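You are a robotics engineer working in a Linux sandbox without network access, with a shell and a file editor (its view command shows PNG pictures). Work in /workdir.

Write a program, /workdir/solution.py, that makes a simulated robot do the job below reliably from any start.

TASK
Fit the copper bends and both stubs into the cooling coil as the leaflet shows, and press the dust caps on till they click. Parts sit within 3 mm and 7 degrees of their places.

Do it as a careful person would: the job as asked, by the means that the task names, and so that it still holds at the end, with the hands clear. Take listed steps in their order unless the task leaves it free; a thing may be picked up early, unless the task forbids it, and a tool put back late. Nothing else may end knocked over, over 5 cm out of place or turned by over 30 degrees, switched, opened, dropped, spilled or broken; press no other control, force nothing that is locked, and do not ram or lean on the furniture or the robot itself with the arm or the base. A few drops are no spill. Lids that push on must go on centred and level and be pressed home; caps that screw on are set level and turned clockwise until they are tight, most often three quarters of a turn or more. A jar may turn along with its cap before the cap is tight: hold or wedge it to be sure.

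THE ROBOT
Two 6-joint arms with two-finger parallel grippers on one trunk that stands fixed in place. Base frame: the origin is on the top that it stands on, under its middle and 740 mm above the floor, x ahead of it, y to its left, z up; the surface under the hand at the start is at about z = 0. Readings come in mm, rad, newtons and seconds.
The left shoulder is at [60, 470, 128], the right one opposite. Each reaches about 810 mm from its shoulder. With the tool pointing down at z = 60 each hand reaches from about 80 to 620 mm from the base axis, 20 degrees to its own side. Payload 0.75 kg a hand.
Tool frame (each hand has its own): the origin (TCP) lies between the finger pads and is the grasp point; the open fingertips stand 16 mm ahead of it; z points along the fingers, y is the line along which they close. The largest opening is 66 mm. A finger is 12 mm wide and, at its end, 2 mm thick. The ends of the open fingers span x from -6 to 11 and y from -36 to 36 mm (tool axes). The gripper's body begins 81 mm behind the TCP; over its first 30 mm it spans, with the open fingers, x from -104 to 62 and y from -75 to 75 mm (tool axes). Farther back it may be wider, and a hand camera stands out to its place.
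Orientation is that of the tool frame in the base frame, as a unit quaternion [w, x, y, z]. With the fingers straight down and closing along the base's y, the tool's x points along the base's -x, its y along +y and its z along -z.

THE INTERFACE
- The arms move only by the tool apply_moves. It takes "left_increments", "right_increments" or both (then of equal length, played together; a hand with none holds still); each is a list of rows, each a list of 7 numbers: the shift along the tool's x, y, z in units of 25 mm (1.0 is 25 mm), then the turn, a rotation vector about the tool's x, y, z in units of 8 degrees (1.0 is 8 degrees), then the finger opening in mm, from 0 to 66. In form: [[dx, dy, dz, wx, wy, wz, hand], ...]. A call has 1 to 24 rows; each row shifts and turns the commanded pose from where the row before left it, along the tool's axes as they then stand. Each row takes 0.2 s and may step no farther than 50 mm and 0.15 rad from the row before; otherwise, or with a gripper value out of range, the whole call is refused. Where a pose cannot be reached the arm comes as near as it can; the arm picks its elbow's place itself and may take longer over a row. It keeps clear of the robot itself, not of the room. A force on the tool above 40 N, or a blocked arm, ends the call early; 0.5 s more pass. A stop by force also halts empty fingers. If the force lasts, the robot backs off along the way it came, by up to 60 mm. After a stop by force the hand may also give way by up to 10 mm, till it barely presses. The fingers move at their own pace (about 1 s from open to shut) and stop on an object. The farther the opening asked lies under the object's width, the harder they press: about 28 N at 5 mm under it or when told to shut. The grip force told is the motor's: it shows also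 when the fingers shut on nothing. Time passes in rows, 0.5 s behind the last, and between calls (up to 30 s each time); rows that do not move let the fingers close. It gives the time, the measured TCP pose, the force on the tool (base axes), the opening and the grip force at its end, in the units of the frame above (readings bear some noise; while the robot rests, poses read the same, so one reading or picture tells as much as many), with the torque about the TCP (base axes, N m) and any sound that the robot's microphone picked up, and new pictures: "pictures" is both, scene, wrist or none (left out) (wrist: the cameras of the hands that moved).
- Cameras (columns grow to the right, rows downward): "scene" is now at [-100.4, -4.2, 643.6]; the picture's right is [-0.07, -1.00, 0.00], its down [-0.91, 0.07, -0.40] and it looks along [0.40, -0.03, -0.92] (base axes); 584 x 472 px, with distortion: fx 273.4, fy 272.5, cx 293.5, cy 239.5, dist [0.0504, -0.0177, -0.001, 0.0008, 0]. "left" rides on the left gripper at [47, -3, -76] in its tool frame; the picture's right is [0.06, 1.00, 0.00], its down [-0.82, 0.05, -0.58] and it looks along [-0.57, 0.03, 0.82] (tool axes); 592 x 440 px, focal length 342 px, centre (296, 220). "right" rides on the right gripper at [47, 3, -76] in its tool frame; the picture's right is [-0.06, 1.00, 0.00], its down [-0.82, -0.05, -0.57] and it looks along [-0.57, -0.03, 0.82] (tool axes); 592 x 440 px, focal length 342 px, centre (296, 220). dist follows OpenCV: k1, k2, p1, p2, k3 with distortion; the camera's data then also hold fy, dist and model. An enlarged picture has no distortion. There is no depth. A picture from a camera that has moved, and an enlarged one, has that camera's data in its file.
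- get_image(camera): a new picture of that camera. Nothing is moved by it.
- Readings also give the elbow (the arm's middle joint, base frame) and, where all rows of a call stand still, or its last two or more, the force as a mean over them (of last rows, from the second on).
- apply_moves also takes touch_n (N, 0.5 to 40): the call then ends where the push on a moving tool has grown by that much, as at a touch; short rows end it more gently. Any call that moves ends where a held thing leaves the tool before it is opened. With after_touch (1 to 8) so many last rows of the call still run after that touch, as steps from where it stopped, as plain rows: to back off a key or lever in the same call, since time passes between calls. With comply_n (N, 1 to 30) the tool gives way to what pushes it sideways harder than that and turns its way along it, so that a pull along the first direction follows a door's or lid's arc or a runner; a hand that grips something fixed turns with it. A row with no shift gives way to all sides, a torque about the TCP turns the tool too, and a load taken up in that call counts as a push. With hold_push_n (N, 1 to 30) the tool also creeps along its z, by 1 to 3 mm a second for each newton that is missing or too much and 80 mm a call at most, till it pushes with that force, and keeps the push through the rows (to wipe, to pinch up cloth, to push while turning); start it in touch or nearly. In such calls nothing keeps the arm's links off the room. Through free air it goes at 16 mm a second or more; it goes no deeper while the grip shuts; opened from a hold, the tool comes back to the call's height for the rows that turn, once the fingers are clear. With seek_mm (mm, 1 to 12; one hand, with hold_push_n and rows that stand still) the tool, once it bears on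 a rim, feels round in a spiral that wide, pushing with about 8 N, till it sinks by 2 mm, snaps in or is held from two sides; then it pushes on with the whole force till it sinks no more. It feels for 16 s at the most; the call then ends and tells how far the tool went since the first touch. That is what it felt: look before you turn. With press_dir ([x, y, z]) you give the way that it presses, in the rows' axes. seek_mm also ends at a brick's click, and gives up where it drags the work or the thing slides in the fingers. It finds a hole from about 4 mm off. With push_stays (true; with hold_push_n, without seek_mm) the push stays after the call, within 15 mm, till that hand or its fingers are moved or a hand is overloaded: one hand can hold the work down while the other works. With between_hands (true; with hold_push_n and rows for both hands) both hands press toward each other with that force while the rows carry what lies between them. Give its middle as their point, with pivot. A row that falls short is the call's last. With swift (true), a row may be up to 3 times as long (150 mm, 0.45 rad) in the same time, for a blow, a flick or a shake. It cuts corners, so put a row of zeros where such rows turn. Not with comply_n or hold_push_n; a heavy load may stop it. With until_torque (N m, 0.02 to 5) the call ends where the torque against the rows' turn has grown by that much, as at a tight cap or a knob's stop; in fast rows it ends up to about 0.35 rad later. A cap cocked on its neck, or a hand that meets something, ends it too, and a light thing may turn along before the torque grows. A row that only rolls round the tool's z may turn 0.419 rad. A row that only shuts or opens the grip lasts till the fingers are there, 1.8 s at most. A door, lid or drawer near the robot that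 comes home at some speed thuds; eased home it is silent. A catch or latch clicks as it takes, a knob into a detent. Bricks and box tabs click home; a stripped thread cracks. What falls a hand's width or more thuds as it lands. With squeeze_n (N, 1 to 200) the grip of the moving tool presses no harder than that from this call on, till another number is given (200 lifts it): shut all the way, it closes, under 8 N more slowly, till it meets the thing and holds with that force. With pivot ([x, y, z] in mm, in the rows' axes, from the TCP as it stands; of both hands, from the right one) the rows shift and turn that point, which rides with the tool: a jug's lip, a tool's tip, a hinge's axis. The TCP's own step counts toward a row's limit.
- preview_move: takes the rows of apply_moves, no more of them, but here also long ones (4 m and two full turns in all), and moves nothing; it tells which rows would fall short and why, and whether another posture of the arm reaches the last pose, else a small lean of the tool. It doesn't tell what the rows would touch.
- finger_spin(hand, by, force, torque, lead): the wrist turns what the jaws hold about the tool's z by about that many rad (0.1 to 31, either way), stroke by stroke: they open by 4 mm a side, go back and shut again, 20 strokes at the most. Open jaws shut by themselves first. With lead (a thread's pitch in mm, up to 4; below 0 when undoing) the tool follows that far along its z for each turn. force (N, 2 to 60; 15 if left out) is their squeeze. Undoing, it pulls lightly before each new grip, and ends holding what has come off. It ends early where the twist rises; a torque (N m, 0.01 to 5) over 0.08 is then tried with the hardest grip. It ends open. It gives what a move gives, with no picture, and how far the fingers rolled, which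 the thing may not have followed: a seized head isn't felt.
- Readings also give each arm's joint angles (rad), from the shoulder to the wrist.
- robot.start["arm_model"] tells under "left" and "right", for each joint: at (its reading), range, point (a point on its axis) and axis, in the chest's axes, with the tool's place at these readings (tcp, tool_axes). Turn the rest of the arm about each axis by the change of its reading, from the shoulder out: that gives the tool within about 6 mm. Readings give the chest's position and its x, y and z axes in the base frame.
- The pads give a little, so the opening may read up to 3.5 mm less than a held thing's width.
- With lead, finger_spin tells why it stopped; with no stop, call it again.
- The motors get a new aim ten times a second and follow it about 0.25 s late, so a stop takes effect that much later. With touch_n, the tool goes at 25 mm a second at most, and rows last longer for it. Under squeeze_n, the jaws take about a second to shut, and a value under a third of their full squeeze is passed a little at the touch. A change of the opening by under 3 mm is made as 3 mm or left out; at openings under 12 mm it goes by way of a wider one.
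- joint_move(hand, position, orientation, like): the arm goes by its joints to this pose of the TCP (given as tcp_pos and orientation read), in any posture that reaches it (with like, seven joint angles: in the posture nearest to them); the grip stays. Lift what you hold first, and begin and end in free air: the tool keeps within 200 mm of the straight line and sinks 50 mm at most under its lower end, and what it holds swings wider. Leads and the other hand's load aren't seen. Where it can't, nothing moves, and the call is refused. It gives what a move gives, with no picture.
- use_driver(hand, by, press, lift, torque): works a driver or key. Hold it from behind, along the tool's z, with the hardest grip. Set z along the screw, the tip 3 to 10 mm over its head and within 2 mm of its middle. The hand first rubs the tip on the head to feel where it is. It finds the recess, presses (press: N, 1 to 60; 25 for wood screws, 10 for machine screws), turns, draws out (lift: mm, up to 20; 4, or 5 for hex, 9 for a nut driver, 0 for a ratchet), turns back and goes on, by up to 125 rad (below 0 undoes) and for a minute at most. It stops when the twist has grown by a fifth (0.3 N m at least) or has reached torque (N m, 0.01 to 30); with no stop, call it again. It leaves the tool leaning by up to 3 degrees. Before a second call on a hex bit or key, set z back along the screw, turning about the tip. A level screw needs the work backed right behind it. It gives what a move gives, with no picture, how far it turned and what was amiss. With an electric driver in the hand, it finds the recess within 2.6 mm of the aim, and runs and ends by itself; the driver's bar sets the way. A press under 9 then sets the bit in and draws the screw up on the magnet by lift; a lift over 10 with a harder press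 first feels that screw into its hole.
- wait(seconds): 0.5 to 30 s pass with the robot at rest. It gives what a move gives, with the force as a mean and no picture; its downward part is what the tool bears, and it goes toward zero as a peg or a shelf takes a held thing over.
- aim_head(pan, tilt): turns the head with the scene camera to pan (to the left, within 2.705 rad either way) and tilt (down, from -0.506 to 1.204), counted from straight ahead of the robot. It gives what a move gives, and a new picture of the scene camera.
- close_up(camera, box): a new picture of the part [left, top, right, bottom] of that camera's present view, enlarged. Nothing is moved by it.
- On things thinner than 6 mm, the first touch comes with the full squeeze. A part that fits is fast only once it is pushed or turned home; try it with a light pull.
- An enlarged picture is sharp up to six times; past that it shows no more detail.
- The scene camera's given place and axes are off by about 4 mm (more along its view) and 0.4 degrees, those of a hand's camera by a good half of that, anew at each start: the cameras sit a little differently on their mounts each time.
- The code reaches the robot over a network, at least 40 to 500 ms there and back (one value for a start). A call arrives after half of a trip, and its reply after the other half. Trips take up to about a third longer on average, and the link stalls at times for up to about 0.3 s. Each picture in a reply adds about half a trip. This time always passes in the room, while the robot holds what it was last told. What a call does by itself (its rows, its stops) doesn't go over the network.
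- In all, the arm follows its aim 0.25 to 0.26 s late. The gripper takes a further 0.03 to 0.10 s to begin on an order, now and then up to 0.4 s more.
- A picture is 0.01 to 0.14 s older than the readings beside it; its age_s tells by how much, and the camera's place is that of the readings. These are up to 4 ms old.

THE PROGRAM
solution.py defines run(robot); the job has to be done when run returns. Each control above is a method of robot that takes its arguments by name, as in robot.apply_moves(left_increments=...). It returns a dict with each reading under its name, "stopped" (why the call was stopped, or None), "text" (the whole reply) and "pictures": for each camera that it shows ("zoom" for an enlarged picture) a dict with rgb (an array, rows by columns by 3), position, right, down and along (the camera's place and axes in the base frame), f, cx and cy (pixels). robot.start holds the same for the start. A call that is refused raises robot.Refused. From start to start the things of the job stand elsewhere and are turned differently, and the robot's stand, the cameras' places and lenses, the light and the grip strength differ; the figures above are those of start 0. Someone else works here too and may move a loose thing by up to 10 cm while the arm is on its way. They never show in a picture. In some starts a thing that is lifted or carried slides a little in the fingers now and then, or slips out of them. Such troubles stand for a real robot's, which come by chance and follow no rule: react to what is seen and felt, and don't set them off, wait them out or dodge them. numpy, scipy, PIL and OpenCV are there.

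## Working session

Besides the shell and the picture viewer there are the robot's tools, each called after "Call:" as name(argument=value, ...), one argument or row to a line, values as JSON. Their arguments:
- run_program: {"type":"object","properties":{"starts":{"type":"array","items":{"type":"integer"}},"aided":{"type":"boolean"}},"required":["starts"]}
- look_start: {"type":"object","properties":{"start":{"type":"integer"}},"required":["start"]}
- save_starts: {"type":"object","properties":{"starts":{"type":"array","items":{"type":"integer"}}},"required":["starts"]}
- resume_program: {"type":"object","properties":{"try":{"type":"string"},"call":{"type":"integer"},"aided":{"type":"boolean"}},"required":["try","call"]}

Start 0 reads:
clock: 0.0
left_tcp_pos: [285.4, 44.4, 265.4]
left_orientation: [-0.005, 0.004, 1.0, 0.01]
left_force: [0.7, 0.0, 0.7]
left_ft_torque: [0.0, 0.0, -0.02]
left_opening: 66.1
left_finger_force: 0.1
left_joint angles: [1.084, 0.552, 0.0, 0.634, 0.0, 1.979, 1.077]
left_elbow: [157.0, 285.9, 352.2]
right_tcp_pos: [312.0, -165.7, 266.8]
right_orientation: [-0.006, -0.003, 1.0, -0.007]
right_force: [0.5, 0.1, -0.2]
right_ft_torque: [-0.01, 0.0, 0.0]
right_opening: 66.1
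right_finger_force: 0.0
right_joint angles: [0.88, 0.148, 0.0, 1.253, 0.002, 1.759, 0.873]
right_elbow: [126.1, -390.9, 415.9]
chest position: [-0.2, -0.2, 128.2]
chest axes: [[1.0, -0.0002, 0.0], [0.0002, 1.0, 0.0], [0.0, 0.0, 1.0]]
head pan, tilt: [-0.072, 1.155]
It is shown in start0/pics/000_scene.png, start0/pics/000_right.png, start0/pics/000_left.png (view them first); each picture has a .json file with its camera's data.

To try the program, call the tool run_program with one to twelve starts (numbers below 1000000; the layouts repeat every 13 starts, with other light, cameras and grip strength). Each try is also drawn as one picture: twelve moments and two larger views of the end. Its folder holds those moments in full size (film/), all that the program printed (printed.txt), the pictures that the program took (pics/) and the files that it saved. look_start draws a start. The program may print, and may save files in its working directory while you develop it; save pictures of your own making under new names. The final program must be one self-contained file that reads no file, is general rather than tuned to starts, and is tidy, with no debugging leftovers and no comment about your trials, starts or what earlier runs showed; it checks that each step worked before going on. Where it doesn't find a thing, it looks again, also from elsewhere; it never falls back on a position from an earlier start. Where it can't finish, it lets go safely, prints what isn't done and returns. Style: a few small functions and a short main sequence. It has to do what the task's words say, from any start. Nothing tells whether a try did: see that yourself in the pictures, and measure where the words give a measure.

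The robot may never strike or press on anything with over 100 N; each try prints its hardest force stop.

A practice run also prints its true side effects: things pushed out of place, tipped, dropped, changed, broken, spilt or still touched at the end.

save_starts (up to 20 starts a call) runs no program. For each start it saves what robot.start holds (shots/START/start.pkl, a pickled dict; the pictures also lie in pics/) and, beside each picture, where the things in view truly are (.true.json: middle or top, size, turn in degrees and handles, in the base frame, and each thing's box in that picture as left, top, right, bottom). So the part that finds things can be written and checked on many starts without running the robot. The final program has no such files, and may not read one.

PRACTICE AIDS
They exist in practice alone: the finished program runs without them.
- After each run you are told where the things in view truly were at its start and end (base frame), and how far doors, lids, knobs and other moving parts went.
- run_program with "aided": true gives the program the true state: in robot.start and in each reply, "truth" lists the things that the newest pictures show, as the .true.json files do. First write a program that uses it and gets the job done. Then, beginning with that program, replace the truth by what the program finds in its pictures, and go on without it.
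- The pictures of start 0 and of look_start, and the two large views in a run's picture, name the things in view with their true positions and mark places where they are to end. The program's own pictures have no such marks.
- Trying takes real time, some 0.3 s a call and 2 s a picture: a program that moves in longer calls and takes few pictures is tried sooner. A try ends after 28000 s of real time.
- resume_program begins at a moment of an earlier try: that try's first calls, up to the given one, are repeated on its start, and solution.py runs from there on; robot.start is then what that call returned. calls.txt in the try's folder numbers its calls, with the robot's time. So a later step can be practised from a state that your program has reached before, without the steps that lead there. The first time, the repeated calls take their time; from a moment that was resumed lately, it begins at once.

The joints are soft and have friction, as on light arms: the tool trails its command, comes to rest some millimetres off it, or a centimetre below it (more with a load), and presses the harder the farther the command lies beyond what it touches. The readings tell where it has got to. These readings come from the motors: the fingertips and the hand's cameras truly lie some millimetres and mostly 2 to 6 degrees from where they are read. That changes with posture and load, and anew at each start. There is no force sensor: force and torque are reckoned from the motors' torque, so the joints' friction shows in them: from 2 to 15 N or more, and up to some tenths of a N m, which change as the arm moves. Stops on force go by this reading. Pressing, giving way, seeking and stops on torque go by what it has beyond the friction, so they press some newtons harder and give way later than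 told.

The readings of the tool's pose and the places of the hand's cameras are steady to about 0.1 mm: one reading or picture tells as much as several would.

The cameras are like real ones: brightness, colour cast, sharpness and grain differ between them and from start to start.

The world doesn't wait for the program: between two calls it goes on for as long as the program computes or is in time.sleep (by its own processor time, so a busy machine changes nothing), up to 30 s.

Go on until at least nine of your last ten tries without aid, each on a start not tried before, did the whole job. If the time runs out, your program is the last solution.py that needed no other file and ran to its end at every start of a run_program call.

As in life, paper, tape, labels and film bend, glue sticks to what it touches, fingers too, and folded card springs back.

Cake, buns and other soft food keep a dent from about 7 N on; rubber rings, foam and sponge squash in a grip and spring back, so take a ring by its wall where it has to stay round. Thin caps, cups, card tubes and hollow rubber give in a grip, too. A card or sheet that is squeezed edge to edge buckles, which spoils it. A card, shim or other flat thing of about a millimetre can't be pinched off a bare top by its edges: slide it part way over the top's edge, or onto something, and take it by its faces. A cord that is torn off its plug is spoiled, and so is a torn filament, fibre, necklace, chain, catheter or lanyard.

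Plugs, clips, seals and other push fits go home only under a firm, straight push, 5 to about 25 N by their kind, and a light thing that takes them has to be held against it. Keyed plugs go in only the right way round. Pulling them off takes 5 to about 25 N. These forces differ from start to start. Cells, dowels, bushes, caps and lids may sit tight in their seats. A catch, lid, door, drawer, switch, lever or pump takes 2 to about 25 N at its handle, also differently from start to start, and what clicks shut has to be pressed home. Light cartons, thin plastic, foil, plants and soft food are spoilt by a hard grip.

```bash
cd /workdir; ls -laR . | head -50; for f in start0/pics/*.json; do echo $f; cat $f; echo; done; nproc; free -g; python3 -c "import cv2, scipy, numpy; print(cv2.__version__, scipy.__version__, numpy.__version__)"
```

```text
.:
total 16
drwxr-xr-x  4 agent agent 4096 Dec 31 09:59 .
drwxr-xr-x 22 root  root  4096 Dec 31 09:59 ..
drwxr-xr-x  2 agent agent 4096 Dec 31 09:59 pics
drwxr-xr-x  3 agent agent 4096 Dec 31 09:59 start0

./pics:
total 8
drwxr-xr-x 2 agent agent 4096 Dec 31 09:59 .
drwxr-xr-x 4 agent agent 4096 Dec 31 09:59 ..

./start0:
total 12
drwxr-xr-x 3 agent agent 4096 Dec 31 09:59 .
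drwxr-xr-x 4 agent agent 4096 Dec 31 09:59 ..
drwxr-xr-x 2 agent agent 4096 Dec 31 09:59 pics

./start0/pics:
total 1044
drwxr-xr-x 2 agent agent   4096 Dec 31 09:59 .
drwxr-xr-x 3 agent agent   4096 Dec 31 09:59 ..
-rw-r--r-- 1 agent agent    192 Jan  1  1970 000_left.json
-rw-r--r-- 1 agent agent 337673 Jan  1  1970 000_left.png
-rw-r--r-- 1 agent agent    197 Jan  1  1970 000_right.json
-rw-r--r-- 1 agent agent 318807 Jan  1  1970 000_right.png
-rw-r--r-- 1 agent agent    273 Jan  1  1970 000_scene.json
-rw-r--r-- 1 agent agent 385044 Jan  1  1970 000_scene.png
start0/pics/000_left.json
{"position": [239.8, 40.1, 341.1], "right": [-0.0525, 0.9984, 0.0202], "down": [0.8223, 0.0317, 0.568], "along": [0.5665, 0.0465, -0.8227], "f": 342.1, "cx": 296.0, "cy": 220.0, "age_s": 0.04}
start0/pics/000_right.json
{"position": [265.6, -162.9, 343.4], "right": [0.0557, 0.9983, -0.0158], "down": [0.8235, -0.037, 0.5661], "along": [0.5645, -0.0446, -0.8242], "f": 342.1, "cx": 296.0, "cy": 220.0, "age_s": 0.025}
start0/pics/000_scene.json
{"position": [-100.4, -4.2, 643.6], "right": [-0.0714, -0.9974, 0.0], "down": [-0.9126, 0.0653, -0.4035], "along": [0.4025, -0.0288, -0.915], "f": 273.4, "cx": 293.5, "cy": 239.5, "fy": 272.5, "dist": [0.0504, -0.0177, -0.001, 0.0008, 0], "model": "radial", "age_s": 0.036}
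2
               total        used        free      shared  buff/cache   available
Mem:               3           0           3           0           0           3
Swap:              0           0           0
4.12.0 1.16.1 2.3.5
```

View /workdir/start0/pics/000_scene.png

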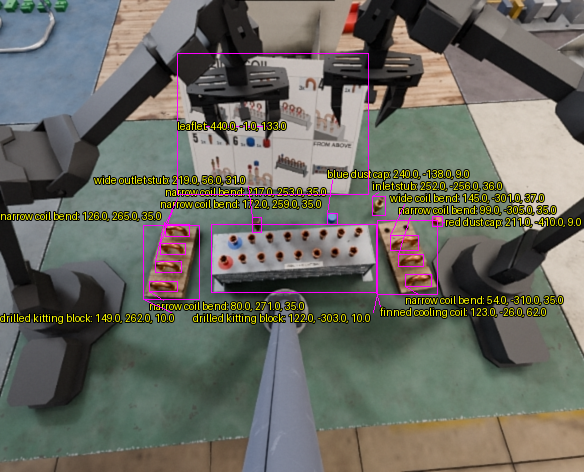

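View /workdir/start0/pics/000_right.png

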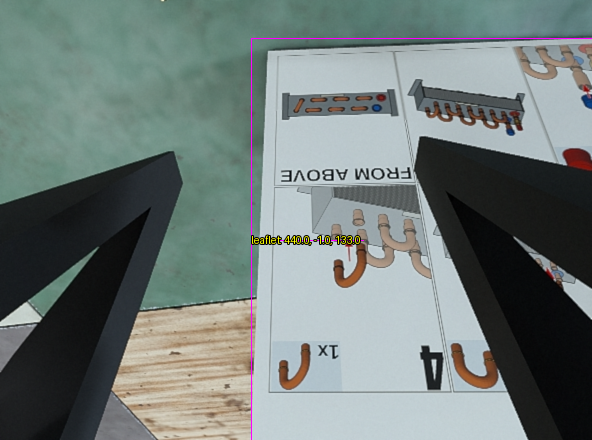

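View /workdir/start0/pics/000_left.png

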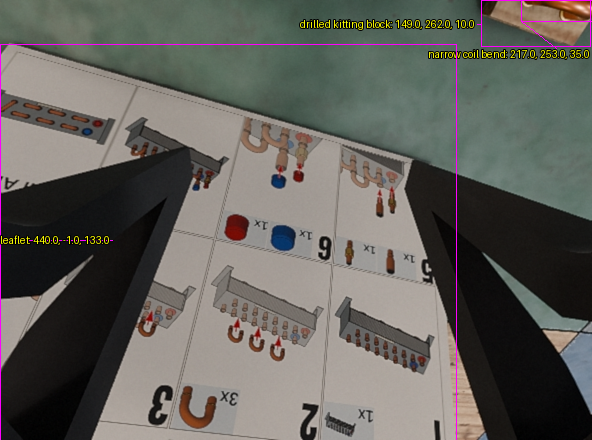

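Call:
save_starts(
  starts=[0,1,2,3,4,5,6,7,8,9,10,11,12],
)

```text
shots/0: start.pkl, pics/000_scene.true.json, pics/000_right.true.json, pics/000_left.true.json
shots/1: start.pkl, pics/000_scene.true.json, pics/000_right.true.json, pics/000_left.true.json
shots/2: start.pkl, pics/000_scene.true.json, pics/000_right.true.json, pics/000_left.true.json
shots/3: start.pkl, pics/000_scene.true.json, pics/000_right.true.json, pics/000_left.true.json
shots/4: start.pkl, pics/000_scene.true.json, pics/000_right.true.json, pics/000_left.true.json
shots/5: start.pkl, pics/000_scene.true.json, pics/000_right.true.json, pics/000_left.true.json
shots/6: start.pkl, pics/000_scene.true.json, pics/000_right.true.json, pics/000_left.true.json
shots/7: start.pkl, pics/000_scene.true.json, pics/000_right.true.json, pics/000_left.true.json
shots/8: start.pkl, pics/000_scene.true.json, pics/000_right.true.json, pics/000_left.true.json
shots/9: start.pkl, pics/000_scene.true.json, pics/000_right.true.json, pics/000_left.true.json
shots/10: start.pkl, pics/000_scene.true.json, pics/000_right.true.json, pics/000_left.true.json
shots/11: start.pkl, pics/000_scene.true.json, pics/000_right.true.json, pics/000_left.true.json
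shots/12: start.pkl, pics/000_scene.true.json, pics/000_right.true.json, pics/000_left.true.json
```

```bash
cd /workdir; ls -R shots/0; cat shots/0/pics/000_scene.true.json; python3 -c "
import pickle
d=pickle.load(open('shots/0/start.pkl','rb'))
for k,v in d.items():
    if k=='pictures':
        for c,p in v.items(): print(c,{a:(b if a!='rgb' else b.shape) for a,b in p.items()})
    else: print(k,v)
"; pip list 2>/dev/null
```

```text
shots/0:
pics
start.pkl

shots/0/pics:
000_left.json
000_left.png
000_left.true.json
000_right.json
000_right.png
000_right.true.json
000_scene.json
000_scene.png
000_scene.true.json
{"time_s": 0.0, "things": [{"name": "narrow coil bend", "centre": [80.0, 271.0, 35.0], "size": [55.0, 13.0, 53.0], "yaw": -97.0, "tilt": 0, "foot_top_z": [8.0, 61.0], "box": [149, 281, 177, 291]}, {"name": "narrow coil bend", "centre": [126.0, 265.0, 35.0], "size": [55.0, 13.0, 53.0], "yaw": -97.0, "tilt": 0, "foot_top_z": [8.0, 61.0], "box": [155, 261, 181, 272]}, {"name": "narrow coil bend", "centre": [172.0, 259.0, 35.0], "size": [55.0, 13.0, 53.0], "yaw": -97.0, "tilt": 0, "foot_top_z": [8.0, 61.0], "box": [160, 243, 185, 254]}, {"name": "narrow coil bend", "centre": [217.0, 253.0, 35.0], "size": [55.0, 13.0, 53.0], "yaw": -97.0, "tilt": 0, "foot_top_z": [8.0, 61.0], "box": [165, 224, 189, 236]}, {"name": "narrow coil bend", "centre": [54.0, -310.0, 35.0], "size": [55.0, 13.0, 53.0], "yaw": -84.0, "tilt": 0, "foot_top_z": [8.0, 61.0], "box": [405, 274, 431, 286]}, {"name": "narrow coil bend", "centre": [99.0, -305.0, 35.0], "size": [55.0, 13.0, 53.0], "yaw": -84.0, "tilt": 0, "foot_top_z": [8.0, 61.0], "box": [398, 254, 423, 266]}, {"name": "wide coil bend", "centre": [145.0, -301.0, 37.0], "size": [65.0, 13.0, 58.0], "yaw": -84.0, "tilt": 0, "foot_top_z":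 [8.0, 66.0], "box": [390, 235, 418, 250]}, {"name": "inlet stub", "centre": [252.0, -256.0, 36.0], "size": [21.0, 21.0, 72.0], "yaw": 29.0, "tilt": 0, "foot_top_z": [0.0, 72.0], "box": [372, 196, 385, 215]}, {"name": "wide outlet stub", "centre": [219.0, 56.0, 31.0], "size": [19.0, 19.0, 62.0], "yaw": -86.0, "tilt": 0, "foot_top_z": [0.0, 62.0], "box": [252, 217, 261, 232]}, {"name": "red dust cap", "centre": [211.0, -410.0, 9.0], "size": [19.0, 19.0, 17.0], "yaw": 40.0, "tilt": 0, "foot_top_z": [0.0, 17.0], "box": [432, 216, 442, 226]}, {"name": "blue dust cap", "centre": [240.0, -138.0, 9.0], "size": [25.0, 25.0, 17.0], "yaw": 88.0, "tilt": 0, "foot_top_z": [0.0, 17.0], "box": [327, 213, 337, 224]}, {"name": "leaflet", "centre": [440.0, -1.0, 133.0], "size": [420.0, 193.0, 265.0], "yaw": -98.0, "tilt": 0, "foot_top_z": [0.0, 265.0], "box": [177, 53, 368, 194]}, {"name": "finned cooling coil", "centre": [123.0, -26.0, 62.0], "size": [380.0, 116.0, 123.0], "yaw": -90.0, "tilt": 0, "foot_top_z": [0.0, 123.0], "box": [211, 224, 376, 292]}, {"name": "drilled kitting block", "centre": [122.0, -303.0, 10.0], "size": [180.0, 84.0, 19.0], "yaw": 6.0, "tilt": 0, "foot_top_z": [0.0, 19.0], "box": [377, 220, 437, 294]}, {"name": "drilled kitting block", "centre": [149.0, 262.0, 10.0], "size": [180.0, 84.0, 19.0], "yaw": -7.0, "tilt": 0, "foot_top_z": [0.0, 19.0], "box": [143, 225, 199, 299]}]}stopped None
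text clock: 0.0
left_tcp_pos: [285.4, 44.4, 265.4]
left_orientation: [-0.005, 0.004, 1.0, 0.01]
left_force: [0.7, 0.0, 0.7]
left_ft_torque: [0.0, 0.0, -0.02]
left_opening: 66.1
left_finger_force: 0.1
left_joint angles: [1.084, 0.552, 0.0, 0.634, 0.0, 1.979, 1.077]
left_elbow: [157.0, 285.9, 352.2]
right_tcp_pos: [312.0, -165.7, 266.8]
right_orientation: [-0.006, -0.003, 1.0, -0.007]
right_force: [0.5, 0.1, -0.2]
right_ft_torque: [-0.01, 0.0, 0.0]
right_opening: 66.1
right_finger_force: 0.0
right_joint angles: [0.88, 0.148, 0.0, 1.253, 0.002, 1.759, 0.873]
right_elbow: [126.1, -390.9, 415.9]
chest position: [-0.2, -0.2, 128.2]
chest axes: [[1.0, -0.0002, 0.0], [0.0002, 1.0, 0.0], [0.0, 0.0, 1.0]]
head pan, tilt: [-0.072, 1.155]
clock 0.0
left_tcp_pos [285.4, 44.4, 265.4]
left_orientation [-0.005, 0.004, 1.0, 0.01]
left_force [0.7, 0.0, 0.7]
left_ft_torque [0.0, 0.0, -0.02]
left_opening 66.1
left_finger_force 0.1
left_joint angles [1.084, 0.552, 0.0, 0.634, 0.0, 1.979, 1.077]
left_elbow [157.0, 285.9, 352.2]
right_tcp_pos [312.0, -165.7, 266.8]
right_orientation [-0.006, -0.003, 1.0, -0.007]
right_force [0.5, 0.1, -0.2]
right_ft_torque [-0.01, 0.0, 0.0]
right_opening 66.1
right_finger_force 0.0
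right_joint angles [0.88, 0.148, 0.0, 1.253, 0.002, 1.759, 0.873]
right_elbow [126.1, -390.9, 415.9]
chest position [-0.2, -0.2, 128.2]
chest axes [[1.0, -0.0002, 0.0], [0.0002, 1.0, 0.0], [0.0, 0.0, 1.0]]
head pan, tilt [-0.072, 1.155]
scene {'position': array([-100.4,   -4.2,  643.6]), 'right': array([-0.0714, -0.9974,  0.    ]), 'down': array([-0.9126,  0.0653, -0.4035]), 'along': array([ 0.4025, -0.0288, -0.915 ]), 'f': 273.4, 'cx': 293.5, 'cy': 239.5, 'fy': 272.5, 'dist': array([ 0.0504, -0.0177, -0.001 ,  0.0008,  0.    ]), 'model': 'radial', 'age_s': 0.036, 'rgb': (472, 584, 3)}
right {'position': array([ 265.6, -162.9,  343.4]), 'right': array([ 0.0557,  0.9983, -0.0158]), 'down': array([ 0.8235, -0.037 ,  0.5661]), 'along': array([ 0.5645, -0.0446, -0.8242]), 'f': 342.1, 'cx': 296.0, 'cy': 220.0, 'age_s': 0.025, 'rgb': (440, 592, 3)}
left {'position': array([239.8,  40.1, 341.1]), 'right': array([-0.0525,  0.9984,  0.0202]), 'down': array([0.8223, 0.0317, 0.568 ]), 'along': array([ 0.5665,  0.0465, -0.8227]), 'f': 342.1, 'cx': 296.0, 'cy': 220.0, 'age_s': 0.04, 'rgb': (440, 592, 3)}
arm_model {'left': {'at': [1.08367, 0.55187, 0.00017, 0.63355, 0.00017, 1.97903, 1.07669], 'range': [[-3.05433, 3.05433], [-1.81514, 1.22173], [0.0, 0.0], [0.03491, 3.10669], [-3.05433, 3.05433], [-1.8326, 2.19911], [-3.05433, 3.05433]], 'point': [[60.0, 470.0, -48.0], [60.0, 470.0, 0.0], [60.0, 470.0, 0.0], [157.4, 286.2, 224.3], [244.1, 122.4, 299.4], [287.5, 40.5, 337.0], [286.3, 42.6, 232.3]], 'axis': [[0.0, 0.0, -1.0], [0.8837, 0.468, 0.0], [0.0, 0.0, 0.0], [0.8837, 0.468, 0.0], [-0.4337, 0.8189, -0.3758], [0.8837, 0.468, -0.0001], [0.0108, -0.0202, 0.9997]], 'slides': [False, False, False, False, False, False, False], 'tcp': [285.4, 44.5, 137.3], 'tool_axes': [[-0.9999, 0.0063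, 0.0102], [0.0065, 0.9998, 0.0201], [-0.01, 0.0202, -0.9997]]}, 'right': {'at': [0.87912, 0.14835, 0.0, 1.25297, 0.00105, 1.75982, 0.87319], 'range': [[-3.05433, 3.05433], [-1.81514, 1.22173], [0.0, 0.0], [0.03491, 3.10669], [-3.05433, 3.05433], [-1.8326, 2.19911], [-3.05433, 3.05433]], 'point': [[60.0, -470.0, -48.0], [60.0, -470.0, 0.0], [60.0, -470.0, 0.0], [125.8, -390.5, 287.9], [251.6, -238.7, 321.7], [314.5, -162.8, 338.5], [313.1, -164.3, 233.8]], 'axis': [[0.0, 0.0, 1.0], [-0.7701, 0.6379, 0.0], [0.0, 0.0, 0.0], [-0.7701, 0.6379, 0.0], [0.6288, 0.7591, 0.1687], [-0.7702, 0.6378, 0.001], [-0.0132, -0.0145, -0.9998]], 'slides': [False, False, False, False, False, False, False], 'tcp': [311.9, -165.7, 138.8], 'tool_axes': [[-0.9999, -0.0051, 0.0125], [-0.0053, 0.9999, -0.0144], [-0.0124, -0.0145, -0.9998]]}}
```

View /workdir/tmp/lay0.png

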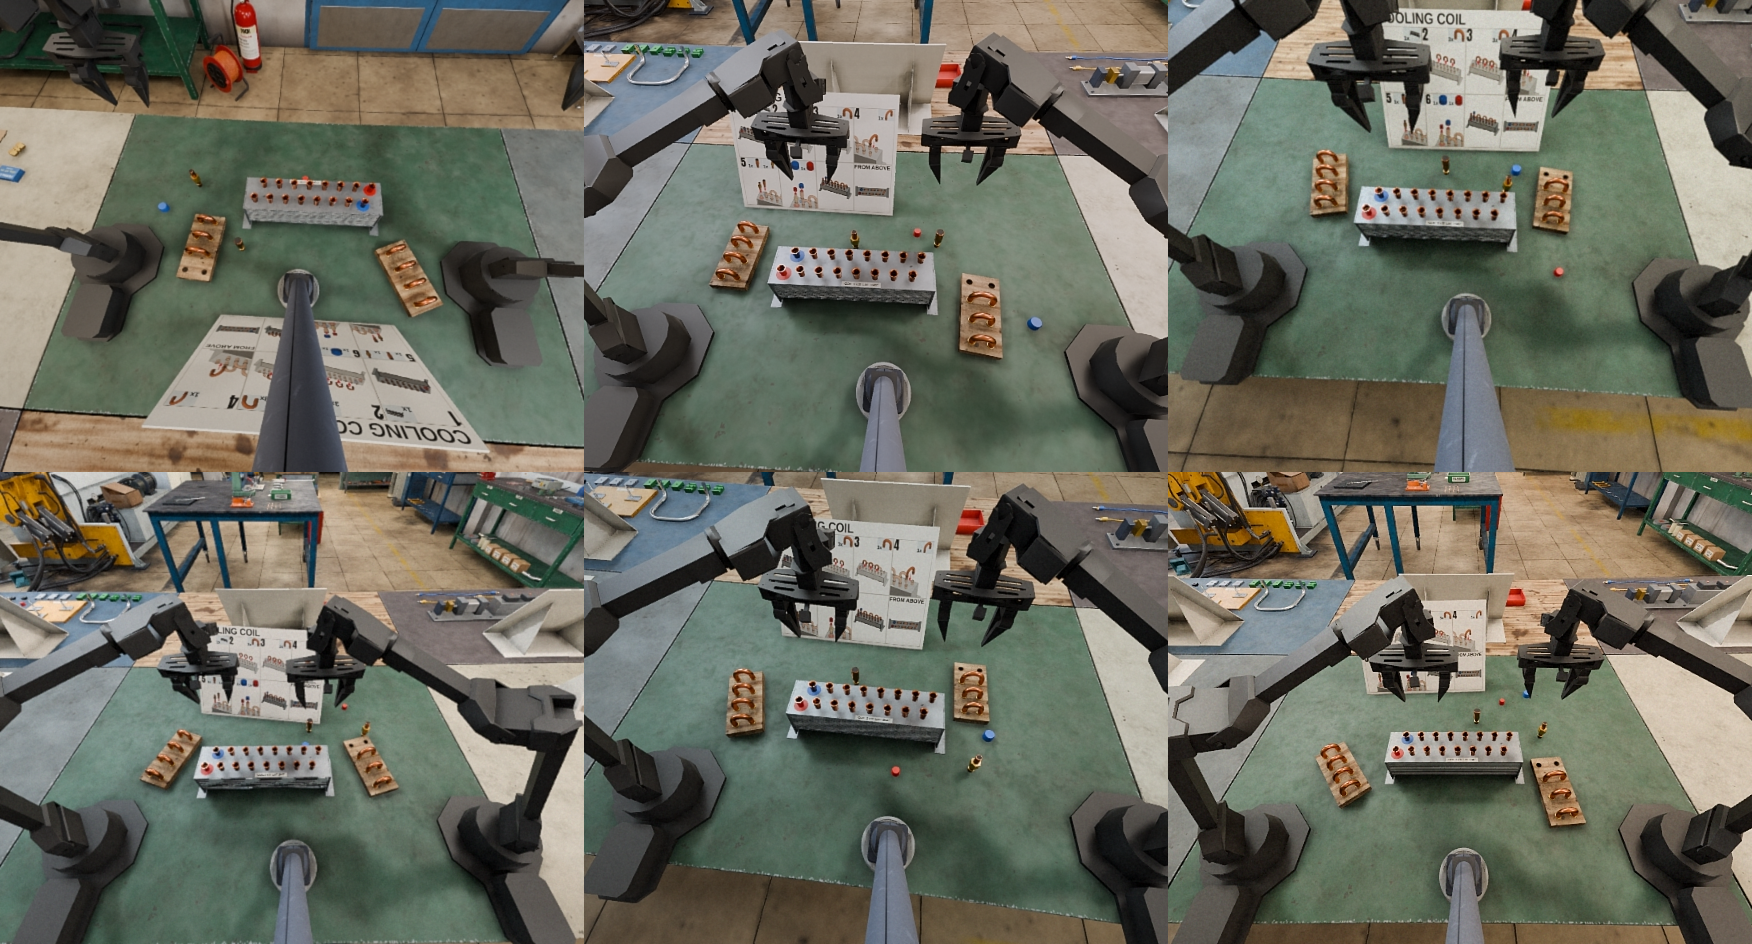

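View /workdir/tmp/lay1.png

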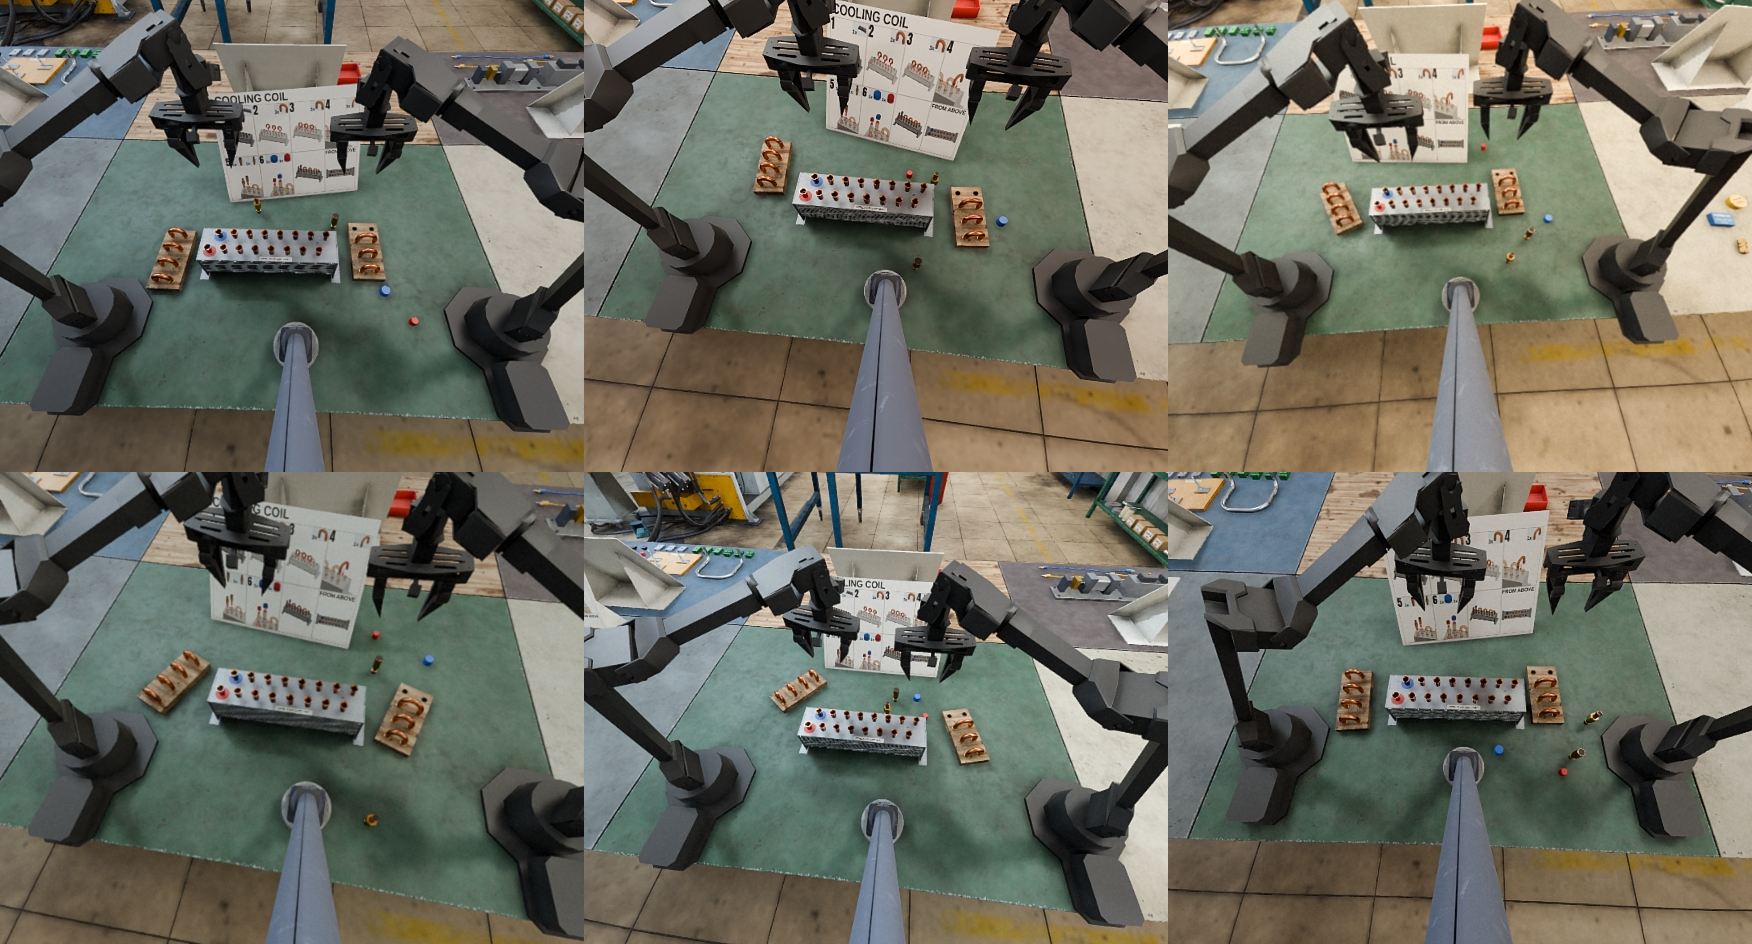

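```bash
cd /workdir; cat > solution.py <<'EOF'
import numpy as np, pickle, time
from scipy.spatial.transform import Rotation as Rot
def run(robot):
    out=[]
    print(robot.start.keys())
    print(robot.start.get('truth'))
    t=time.time()
    r=robot.apply_moves(left_increments=[[0,1.6,-0.2,0,0,0,66]]*10, right_increments=[[0,-1.3,-0.2,0,0,0,66]]*10, pictures='both')
    print(time.time()-t, r['text'], r.keys())
    out.append(r)
    for box in [(170,50,270,130),(270,50,370,130),(180,120,280,200),(270,120,370,200),(300,140,360,190),(205,215,295,295),(290,215,380,295),(365,190,445,300),(135,215,215,300)]:
        t=time.time()
        r=robot.close_up(camera='scene',box=list(box))
        print(time.time()-t, r['text'], r.keys(), {k:(v if k!='rgb' else v.shape) for k,v in r['pictures']['zoom'].items()})
        out.append(r)
    pickle.dump(out,open('probe0.pkl','wb'))
EOF
```

```text
(no output)
```

Call:
run_program(
  starts=[0],
  aided=true,
)

```text
start 0: the program ran to its end; ended at 5 s after 10 calls; force stops 0; side effects: none; picture: runs/002_start0/film.png
truly, at the start (base frame, mm): narrow coil bend middle [80.0, 271.0, 35.0], turned -97.0 degrees; narrow coil bend middle [126.0, 265.0, 35.0], turned -97.0 degrees; narrow coil bend middle [172.0, 259.0, 35.0], turned -97.0 degrees; narrow coil bend middle [217.0, 253.0, 35.0], turned -97.0 degrees; narrow coil bend middle [54.0, -310.0, 35.0], turned -84.0 degrees; narrow coil bend middle [99.0, -305.0, 35.0], turned -84.0 degrees; wide coil bend middle [145.0, -301.0, 37.0], turned -84.0 degrees; inlet stub middle [252.0, -256.0, 36.0], turned 29.0 degrees; wide outlet stub middle [219.0, 56.0, 31.0], turned -86.0 degrees; red dust cap middle [211.0, -410.0, 9.0], turned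 40.0 degrees; blue dust cap middle [240.0, -138.0, 9.0], turned 88.0 degrees; leaflet middle [440.0, -1.0, 133.0], turned -98.0 degrees; finned cooling coil middle [123.0, -26.0, 62.0], turned -90.0 degrees; drilled kitting block middle [122.0, -303.0, 10.0], turned 6.0 degrees; drilled kitting block middle [149.0, 262.0, 10.0], turned -7.0 degrees
truly, at the end (base frame, mm): narrow coil bend middle [80.0, 271.0, 35.0], turned -97.0 degrees; narrow coil bend middle [126.0, 265.0, 35.0], turned -97.0 degrees; narrow coil bend middle [172.0, 259.0, 35.0], turned -97.0 degrees; narrow coil bend middle [217.0, 253.0, 35.0], turned -97.0 degrees; narrow coil bend middle [54.0, -310.0, 35.0], turned -84.0 degrees; narrow coil bend middle [99.0, -305.0, 35.0], turned -84.0 degrees; wide coil bend middle [145.0, -301.0, 37.0], turned -84.0 degrees; inlet stub middle [252.0, -256.0, 36.0], turned 29.0 degrees; wide outlet stub middle [219.0, 56.0, 31.0], turned -86.0 degrees; red dust cap middle [211.0, -410.0, 9.0], turned 40.0 degrees; blue dust cap middle [240.0, -138.0, 9.0], turned 88.0 degrees; drilled kitting block middle [149.0, 262.0, 10.0], turned -7.0 degrees; drilled kitting block middle [122.0, -303.0, 10.0], turned 6.0 degrees
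n f, cx and cy of its own dict_keys(['stopped', 'text', '5.87 times; it has an f, cx and cy of its own', 'truth', 'pictures']) {'position': array([-100.4,   -4.2,  643.6]), 'right': array([-0.0712, -0.9975,  0.    ]), 'down': array([-0.9126,  0.0651, -0.4035]), 'along': array([ 0.4025, -0.0287, -0.915 ]), 'f': 1603.5, 'cx': 137.6, 'cy': 701.0, 'age_s': 0.048, 'rgb': (475, 584, 3)}
0.41133761405944824 9.55 times; it has an f, cx and cy of its own dict_keys(['stopped', 'text', '9.55 times; it has an f, cx and cy of its own', 'truth', 'pictures']) {'position': array([-100.4,   -4.2,  643.6]), 'right': array([-0.0712, -0.9975,  0.    ]), 'down': array([-0.9126,  0.0651, -0.4035]), 'along': array([ 0.4025, -0.0287, -0.915 ]), 'f': 2612.0, 'cx': -55.0, 'cy': 946.7, 'age_s': 0.042, 'rgb': (475, 584, 3)}
0.6602392196655273 5.92 times; it has an f, cx and cy of its own dict_keys(['stopped', 'text', '5.92 times; it has an f, cx and cy of its own', 'truth', 'pictures']) {'position': array([-100.4,   -4.2,  643.6]), 'right': array([-0.0712, -0.9975,  0.    ]), 'down': array([-0.9126,  0.0651, -0.4035]), 'along': array([ 0.4025, -0.0287, -0.915 ]), 'f': 1619.1, 'cx': 548.4, 'cy': 145.4, 'age_s': 0.026, 'rgb': (475, 584, 3)}
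0.4201538562774658 5.92 times; it has an f, cx and cy of its own dict_keys(['stopped', 'text', '5.92 times; it has an f, cx and cy of its own', 'truth', 'pictures']) {'position': array([-100.4,   -4.2,  643.6]), 'right': array([-0.0712, -0.9975,  0.    ]), 'down': array([-0.9126,  0.0651, -0.4035]), 'along': array([ 0.4025, -0.0287, -0.915 ]), 'f': 1619.1, 'cx': 47.5, 'cy': 145.4, 'age_s': 0.044, 'rgb': (475, 584, 3)}
0.4167811870574951 4.32 times; it has an f, cx and cy of its own dict_keys(['stopped', 'text', '4.32 times; it has an f, cx and cy of its own', 'truth', 'pictures']) {'position': array([-100.4,   -4.2,  643.6]), 'right': array([-0.0712, -0.9975,  0.    ]), 'down': array([-0.9126,  0.0651, -0.4035]), 'along': array([ 0.4025, -0.0287, -0.915 ]), 'f': 1182.4, 'cx': -184.5, 'cy': 213.5, 'age_s': 0.038, 'rgb': (475, 584, 3)}
0.4157602787017822 5.60 times; it has an f, cx and cy of its own dict_keys(['stopped', 'text', '5.60 times; it has an f, cx and cy of its own', 'truth', 'pictures']) {'position': array([-100.4,   -4.2,  643.6]), 'right': array([-0.0712, -0.9975,  0.    ]), 'down': array([-0.9126,  0.0651, -0.4035]), 'along': array([ 0.4025, -0.0287, -0.915 ]), 'f': 1530.4, 'cx': 948.5, 'cy': 136.6, 'age_s': 0.055, 'rgb': (475, 584, 3)}
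```

```bash
cd /workdir; ls -R runs | head -80; head -c 5000 runs/002_start0/printed.txt; cat runs/002_start0/calls.txt
```

```text
runs:
002_start0

runs/002_start0:
calls.txt
film
film.png
pics
printed.txt
probe0.pkl
solution.py

runs/002_start0/film:
00_0s.png
01_0s.png
02_0s.png
03_3s.png
04_3s.png
05_3s.png
06_3s.png
07_3s.png
08_3s.png
09_5s.png
10_5s.png
11_5s.png

runs/002_start0/pics:
000_left.json
000_left.png
000_right.json
000_right.png
000_scene.json
000_scene.png
001_left.json
001_left.png
001_right.json
001_right.png
001_scene.json
001_scene.png
002_zoom.json
002_zoom.png
003_zoom.json
003_zoom.png
004_zoom.json
004_zoom.png
005_zoom.json
005_zoom.png
006_zoom.json
006_zoom.png
007_zoom.json
007_zoom.png
008_zoom.json
008_zoom.png
009_zoom.json
009_zoom.png
010_zoom.json
010_zoom.png
dict_keys(['stopped', 'text', 'clock', 'left_tcp_pos', 'left_orientation', 'left_force', 'left_ft_torque', 'left_opening', 'left_finger_force', 'left_joint angles', 'left_elbow', 'right_tcp_pos', 'right_orientation', 'right_force', 'right_ft_torque', 'right_opening', 'right_finger_force', 'right_joint angles', 'right_elbow', 'chest position', 'chest axes', 'head pan, tilt', 'truth', 'pictures', 'arm_model'])
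[{'name': 'narrow coil bend', 'centre': [80.0, 271.0, 35.0], 'size': [55.0, 13.0, 53.0], 'yaw': -97.0, 'tilt': 0, 'foot_top_z': [8.0, 61.0]}, {'name': 'narrow coil bend', 'centre': [126.0, 265.0, 35.0], 'size': [55.0, 13.0, 53.0], 'yaw': -97.0, 'tilt': 0, 'foot_top_z': [8.0, 61.0]}, {'name': 'narrow coil bend', 'centre': [172.0, 259.0, 35.0], 'size': [55.0, 13.0, 53.0], 'yaw': -97.0, 'tilt': 0, 'foot_top_z': [8.0, 61.0]}, {'name': 'narrow coil bend', 'centre': [217.0, 253.0, 35.0], 'size': [55.0, 13.0, 53.0], 'yaw': -97.0, 'tilt': 0, 'foot_top_z': [8.0, 61.0]}, {'name': 'narrow coil bend', 'centre': [54.0, -310.0, 35.0], 'size': [55.0, 13.0, 53.0], 'yaw': -84.0, 'tilt': 0, 'foot_top_z': [8.0, 61.0]}, {'name': 'narrow coil bend', 'centre': [99.0, -305.0, 35.0], 'size': [55.0, 13.0, 53.0], 'yaw': -84.0, 'tilt': 0, 'foot_top_z': [8.0, 61.0]}, {'name': 'wide coil bend', 'centre': [145.0, -301.0, 37.0], 'size': [65.0, 13.0, 58.0], 'yaw': -84.0, 'tilt': 0, 'foot_top_z': [8.0, 66.0]}, {'name': 'inlet stub', 'centre': [252.0, -256.0, 36.0], 'size': [21.0, 21.0, 72.0], 'yaw': 29.0, 'tilt': 0, 'foot_top_z': [0.0, 72.0]}, {'name': 'wide outlet stub', 'centre': [219.0, 56.0, 31.0], 'size': [19.0, 19.0, 62.0], 'yaw': -86.0, 'tilt': 0, 'foot_top_z': [0.0, 62.0]}, {'name': 'red dust cap', 'centre': [211.0, -410.0, 9.0], 'size': [19.0, 19.0, 17.0], 'yaw': 40.0, 'tilt': 0, 'foot_top_z': [0.0, 17.0]}, {'name': 'blue dust cap', 'centre': [240.0, -138.0, 9.0], 'size': [25.0, 25.0, 17.0], 'yaw': 88.0, 'tilt': 0, 'foot_top_z': [0.0, 17.0]}, {'name': 'leaflet', 'centre': [440.0, -1.0, 133.0], 'size': [420.0, 193.0, 265.0], 'yaw': -98.0, 'tilt': 0, 'foot_top_z': [0.0, 265.0]}, {'name': 'finned cooling coil', 'centre': [123.0, -26.0, 62.0], 'size': [380.0, 116.0, 123.0], 'yaw': -90.0, 'tilt': 0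, 'foot_top_z': [0.0, 123.0]}, {'name': 'drilled kitting block', 'centre': [122.0, -303.0, 10.0], 'size': [180.0, 84.0, 19.0], 'yaw': 6.0, 'tilt': 0, 'foot_top_z': [0.0, 19.0]}, {'name': 'drilled kitting block', 'centre': [149.0, 262.0, 10.0], 'size': [180.0, 84.0, 19.0], 'yaw': -7.0, 'tilt': 0, 'foot_top_z': [0.0, 19.0]}]
1.9962987899780273 clock: 2.6
left_tcp_pos: [290.2, 443.9, 321.3]
left_orientation: [-0.006, 0.001, 1.0, 0.0]
left_force: [5.0, -1.2, 4.3]
left_ft_torque: [-0.08, -0.12, 0.04]
left_opening: 66.1
left_finger_force: 0.0
left_joint angles: [0.112, -0.365, 0.0, 1.625, 0.0, 1.894, 0.11]
left_elbow: [9.1, 476.0, 430.1]
right_tcp_pos: [313.7, -490.7, 317.0]
right_orientation: [-0.014, -0.001, 1.0, 0.003]
right_force: [-1.3, 0.7, -4.5]
right_ft_torque: [0.05, -0.08, -0.11]
right_opening: 66.1
right_finger_force: 0.1
right_joint angles: [-0.082, -0.288, 0.0, 1.574, 0.002, 1.883, -0.086]
right_elbow: [31.9, -468.0, 433.1]
left joints allow a turn about the tool's z of: [3.142, -2.967]
right joints allow a turn about the tool's z of: [3.142, -2.967]
chest position: [-0.2, -0.2, 128.2]
chest axes: [[1.0, 0.0, 0.0], [0.0, 1.0, 0.0], [0.0, 0.0, 1.0]]
head pan, tilt: [-0.072, 1.155] dict_keys(['stopped', 'text', 'clock', 'left_tcp_pos', 'left_orientation', 'left_force', 'left_ft_torque', 'left_opening', 'left_finger_force', 'left_joint angles', 'left_elbow', 'right_tcp_pos', 'right_orientation', 'right_force', 'right_ft_torque', 'right_opening', 'right_finger_force', 'right_joint angles', 'right_elbow', "left joints allow a turn about the tool's z of", "right joints allow a turn about the tool's z of", 'chest position', 'chest axes', 'head pan, tilt', 'truth', 'pictures'])
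0.45635366439819336 5.92 times; it has an f, cx and cy of its own dict_keys(['stopped', 'text', '5.92 times; it has an f, cx and cy of its own', 'truth', 'pictures']) {'position': array([-100.4,   -4.2,  643.6]), 'right': array([-0.0712, -0.9975,  0.    ]), 'down': array([-0.9126,  0.0651, -0.4035]), 'along': array([ 0.4025, -0.0287, -0.915 ]), 'f': 1618.8, 'cx': 720.6, 'cy': 1108.2, 'age_s': 0.029, 'rgb': (475, 584, 3)}
0.3924989700317383 5.91 times; it has an f, cx and cy of its own dict_keys(['stopped', 'text', '5.91 times; it has an f, cx and cy of its own', 'truth', 'pictures']) {'position': array([-100.4,   -4.2,  643.6]), 'right': array([-0.0712, -0.9975,  0.    ]), 'down': array([-0.9126,  0.0651, -0.4035]), 'along': array([ 0.4025, -0.0287, -0.915 ]), 'f': 1615.0, 'cx': 137.6, 'cy': 1107.3, 'age_s': 0.046, 'rgb': (475, 584, 3)}
0.3732013702392578 5.89 times; it has an f, cx and cy of its own dict_keys(['stopped', 'text', '5.89 times; it has an f, cx and cy of its own', 'truth', 'pictures']) {'position': array([-100.4,   -4.2,  643.6]), 'right': array([-0.071 2.6 s apply_moves
2 3.0 s close_up
3 3.3 s close_up
4 3.5 s close_up
5 3.8 s close_up
6 4.1 s close_up
7 4.3 s close_up
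8 4.6 s close_up
9 4.8 s close_up
10 5.1 s close_up
```

View /workdir/runs/002_start0/film.png

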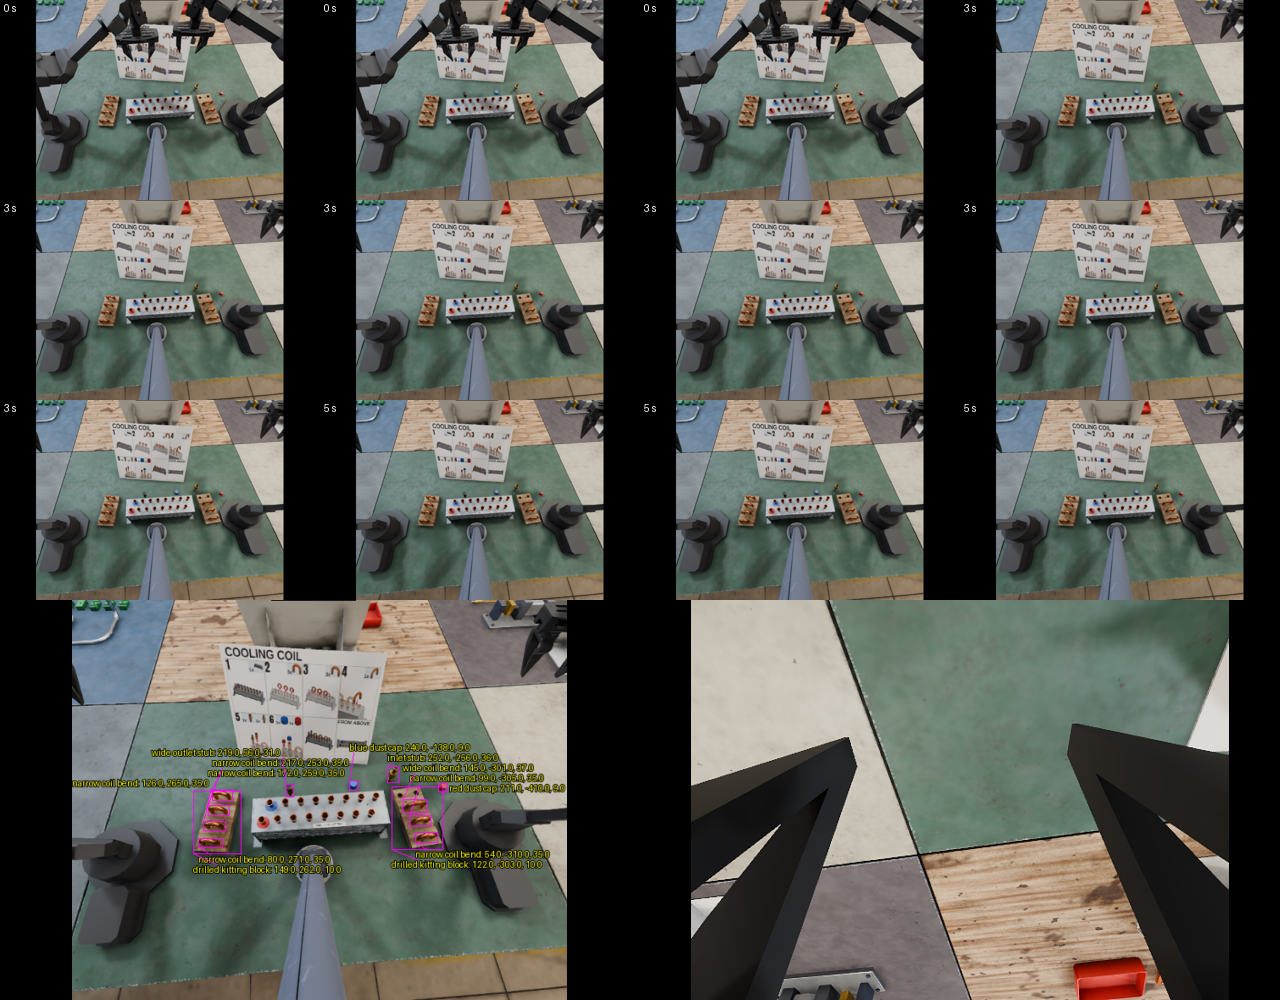

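```bash
cd /workdir; cat > mont.py <<'EOF'
import sys, cv2, numpy as np
def mont(ims, cols, out, w=None):
    ims=[cv2.imread(i) if isinstance(i,str) else i for i in ims]
    if w: ims=[cv2.resize(i,(w,int(i.shape[0]*w/i.shape[1])),interpolation=cv2.INTER_AREA) for i in ims]
    H=max(i.shape[0] for i in ims); W=max(i.shape[1] for i in ims)
    rows=(len(ims)+cols-1)//cols
    M=np.zeros((H*rows,W*cols,3),np.uint8)
    for k,i in enumerate(ims):
        if i.ndim==2: i=cv2.cvtColor(i,cv2.COLOR_GRAY2BGR)
        M[k//cols*H:k//cols*H+i.shape[0],k%cols*W:k%cols*W+i.shape[1]]=i
    cv2.imwrite(out,M)
if __name__=='__main__':
    mont(sys.argv[4:],int(sys.argv[2]),sys.argv[1],int(sys.argv[3]))
EOF
p=runs/002_start0/pics; python3 mont.py tmp/a.png 2 0 $p/00[2-5]_zoom.png;  python3 mont.py tmp/b.png 2 0 $p/00[7-9]_zoom.png $p/010_zoom.png
```

```text
(no output)
```

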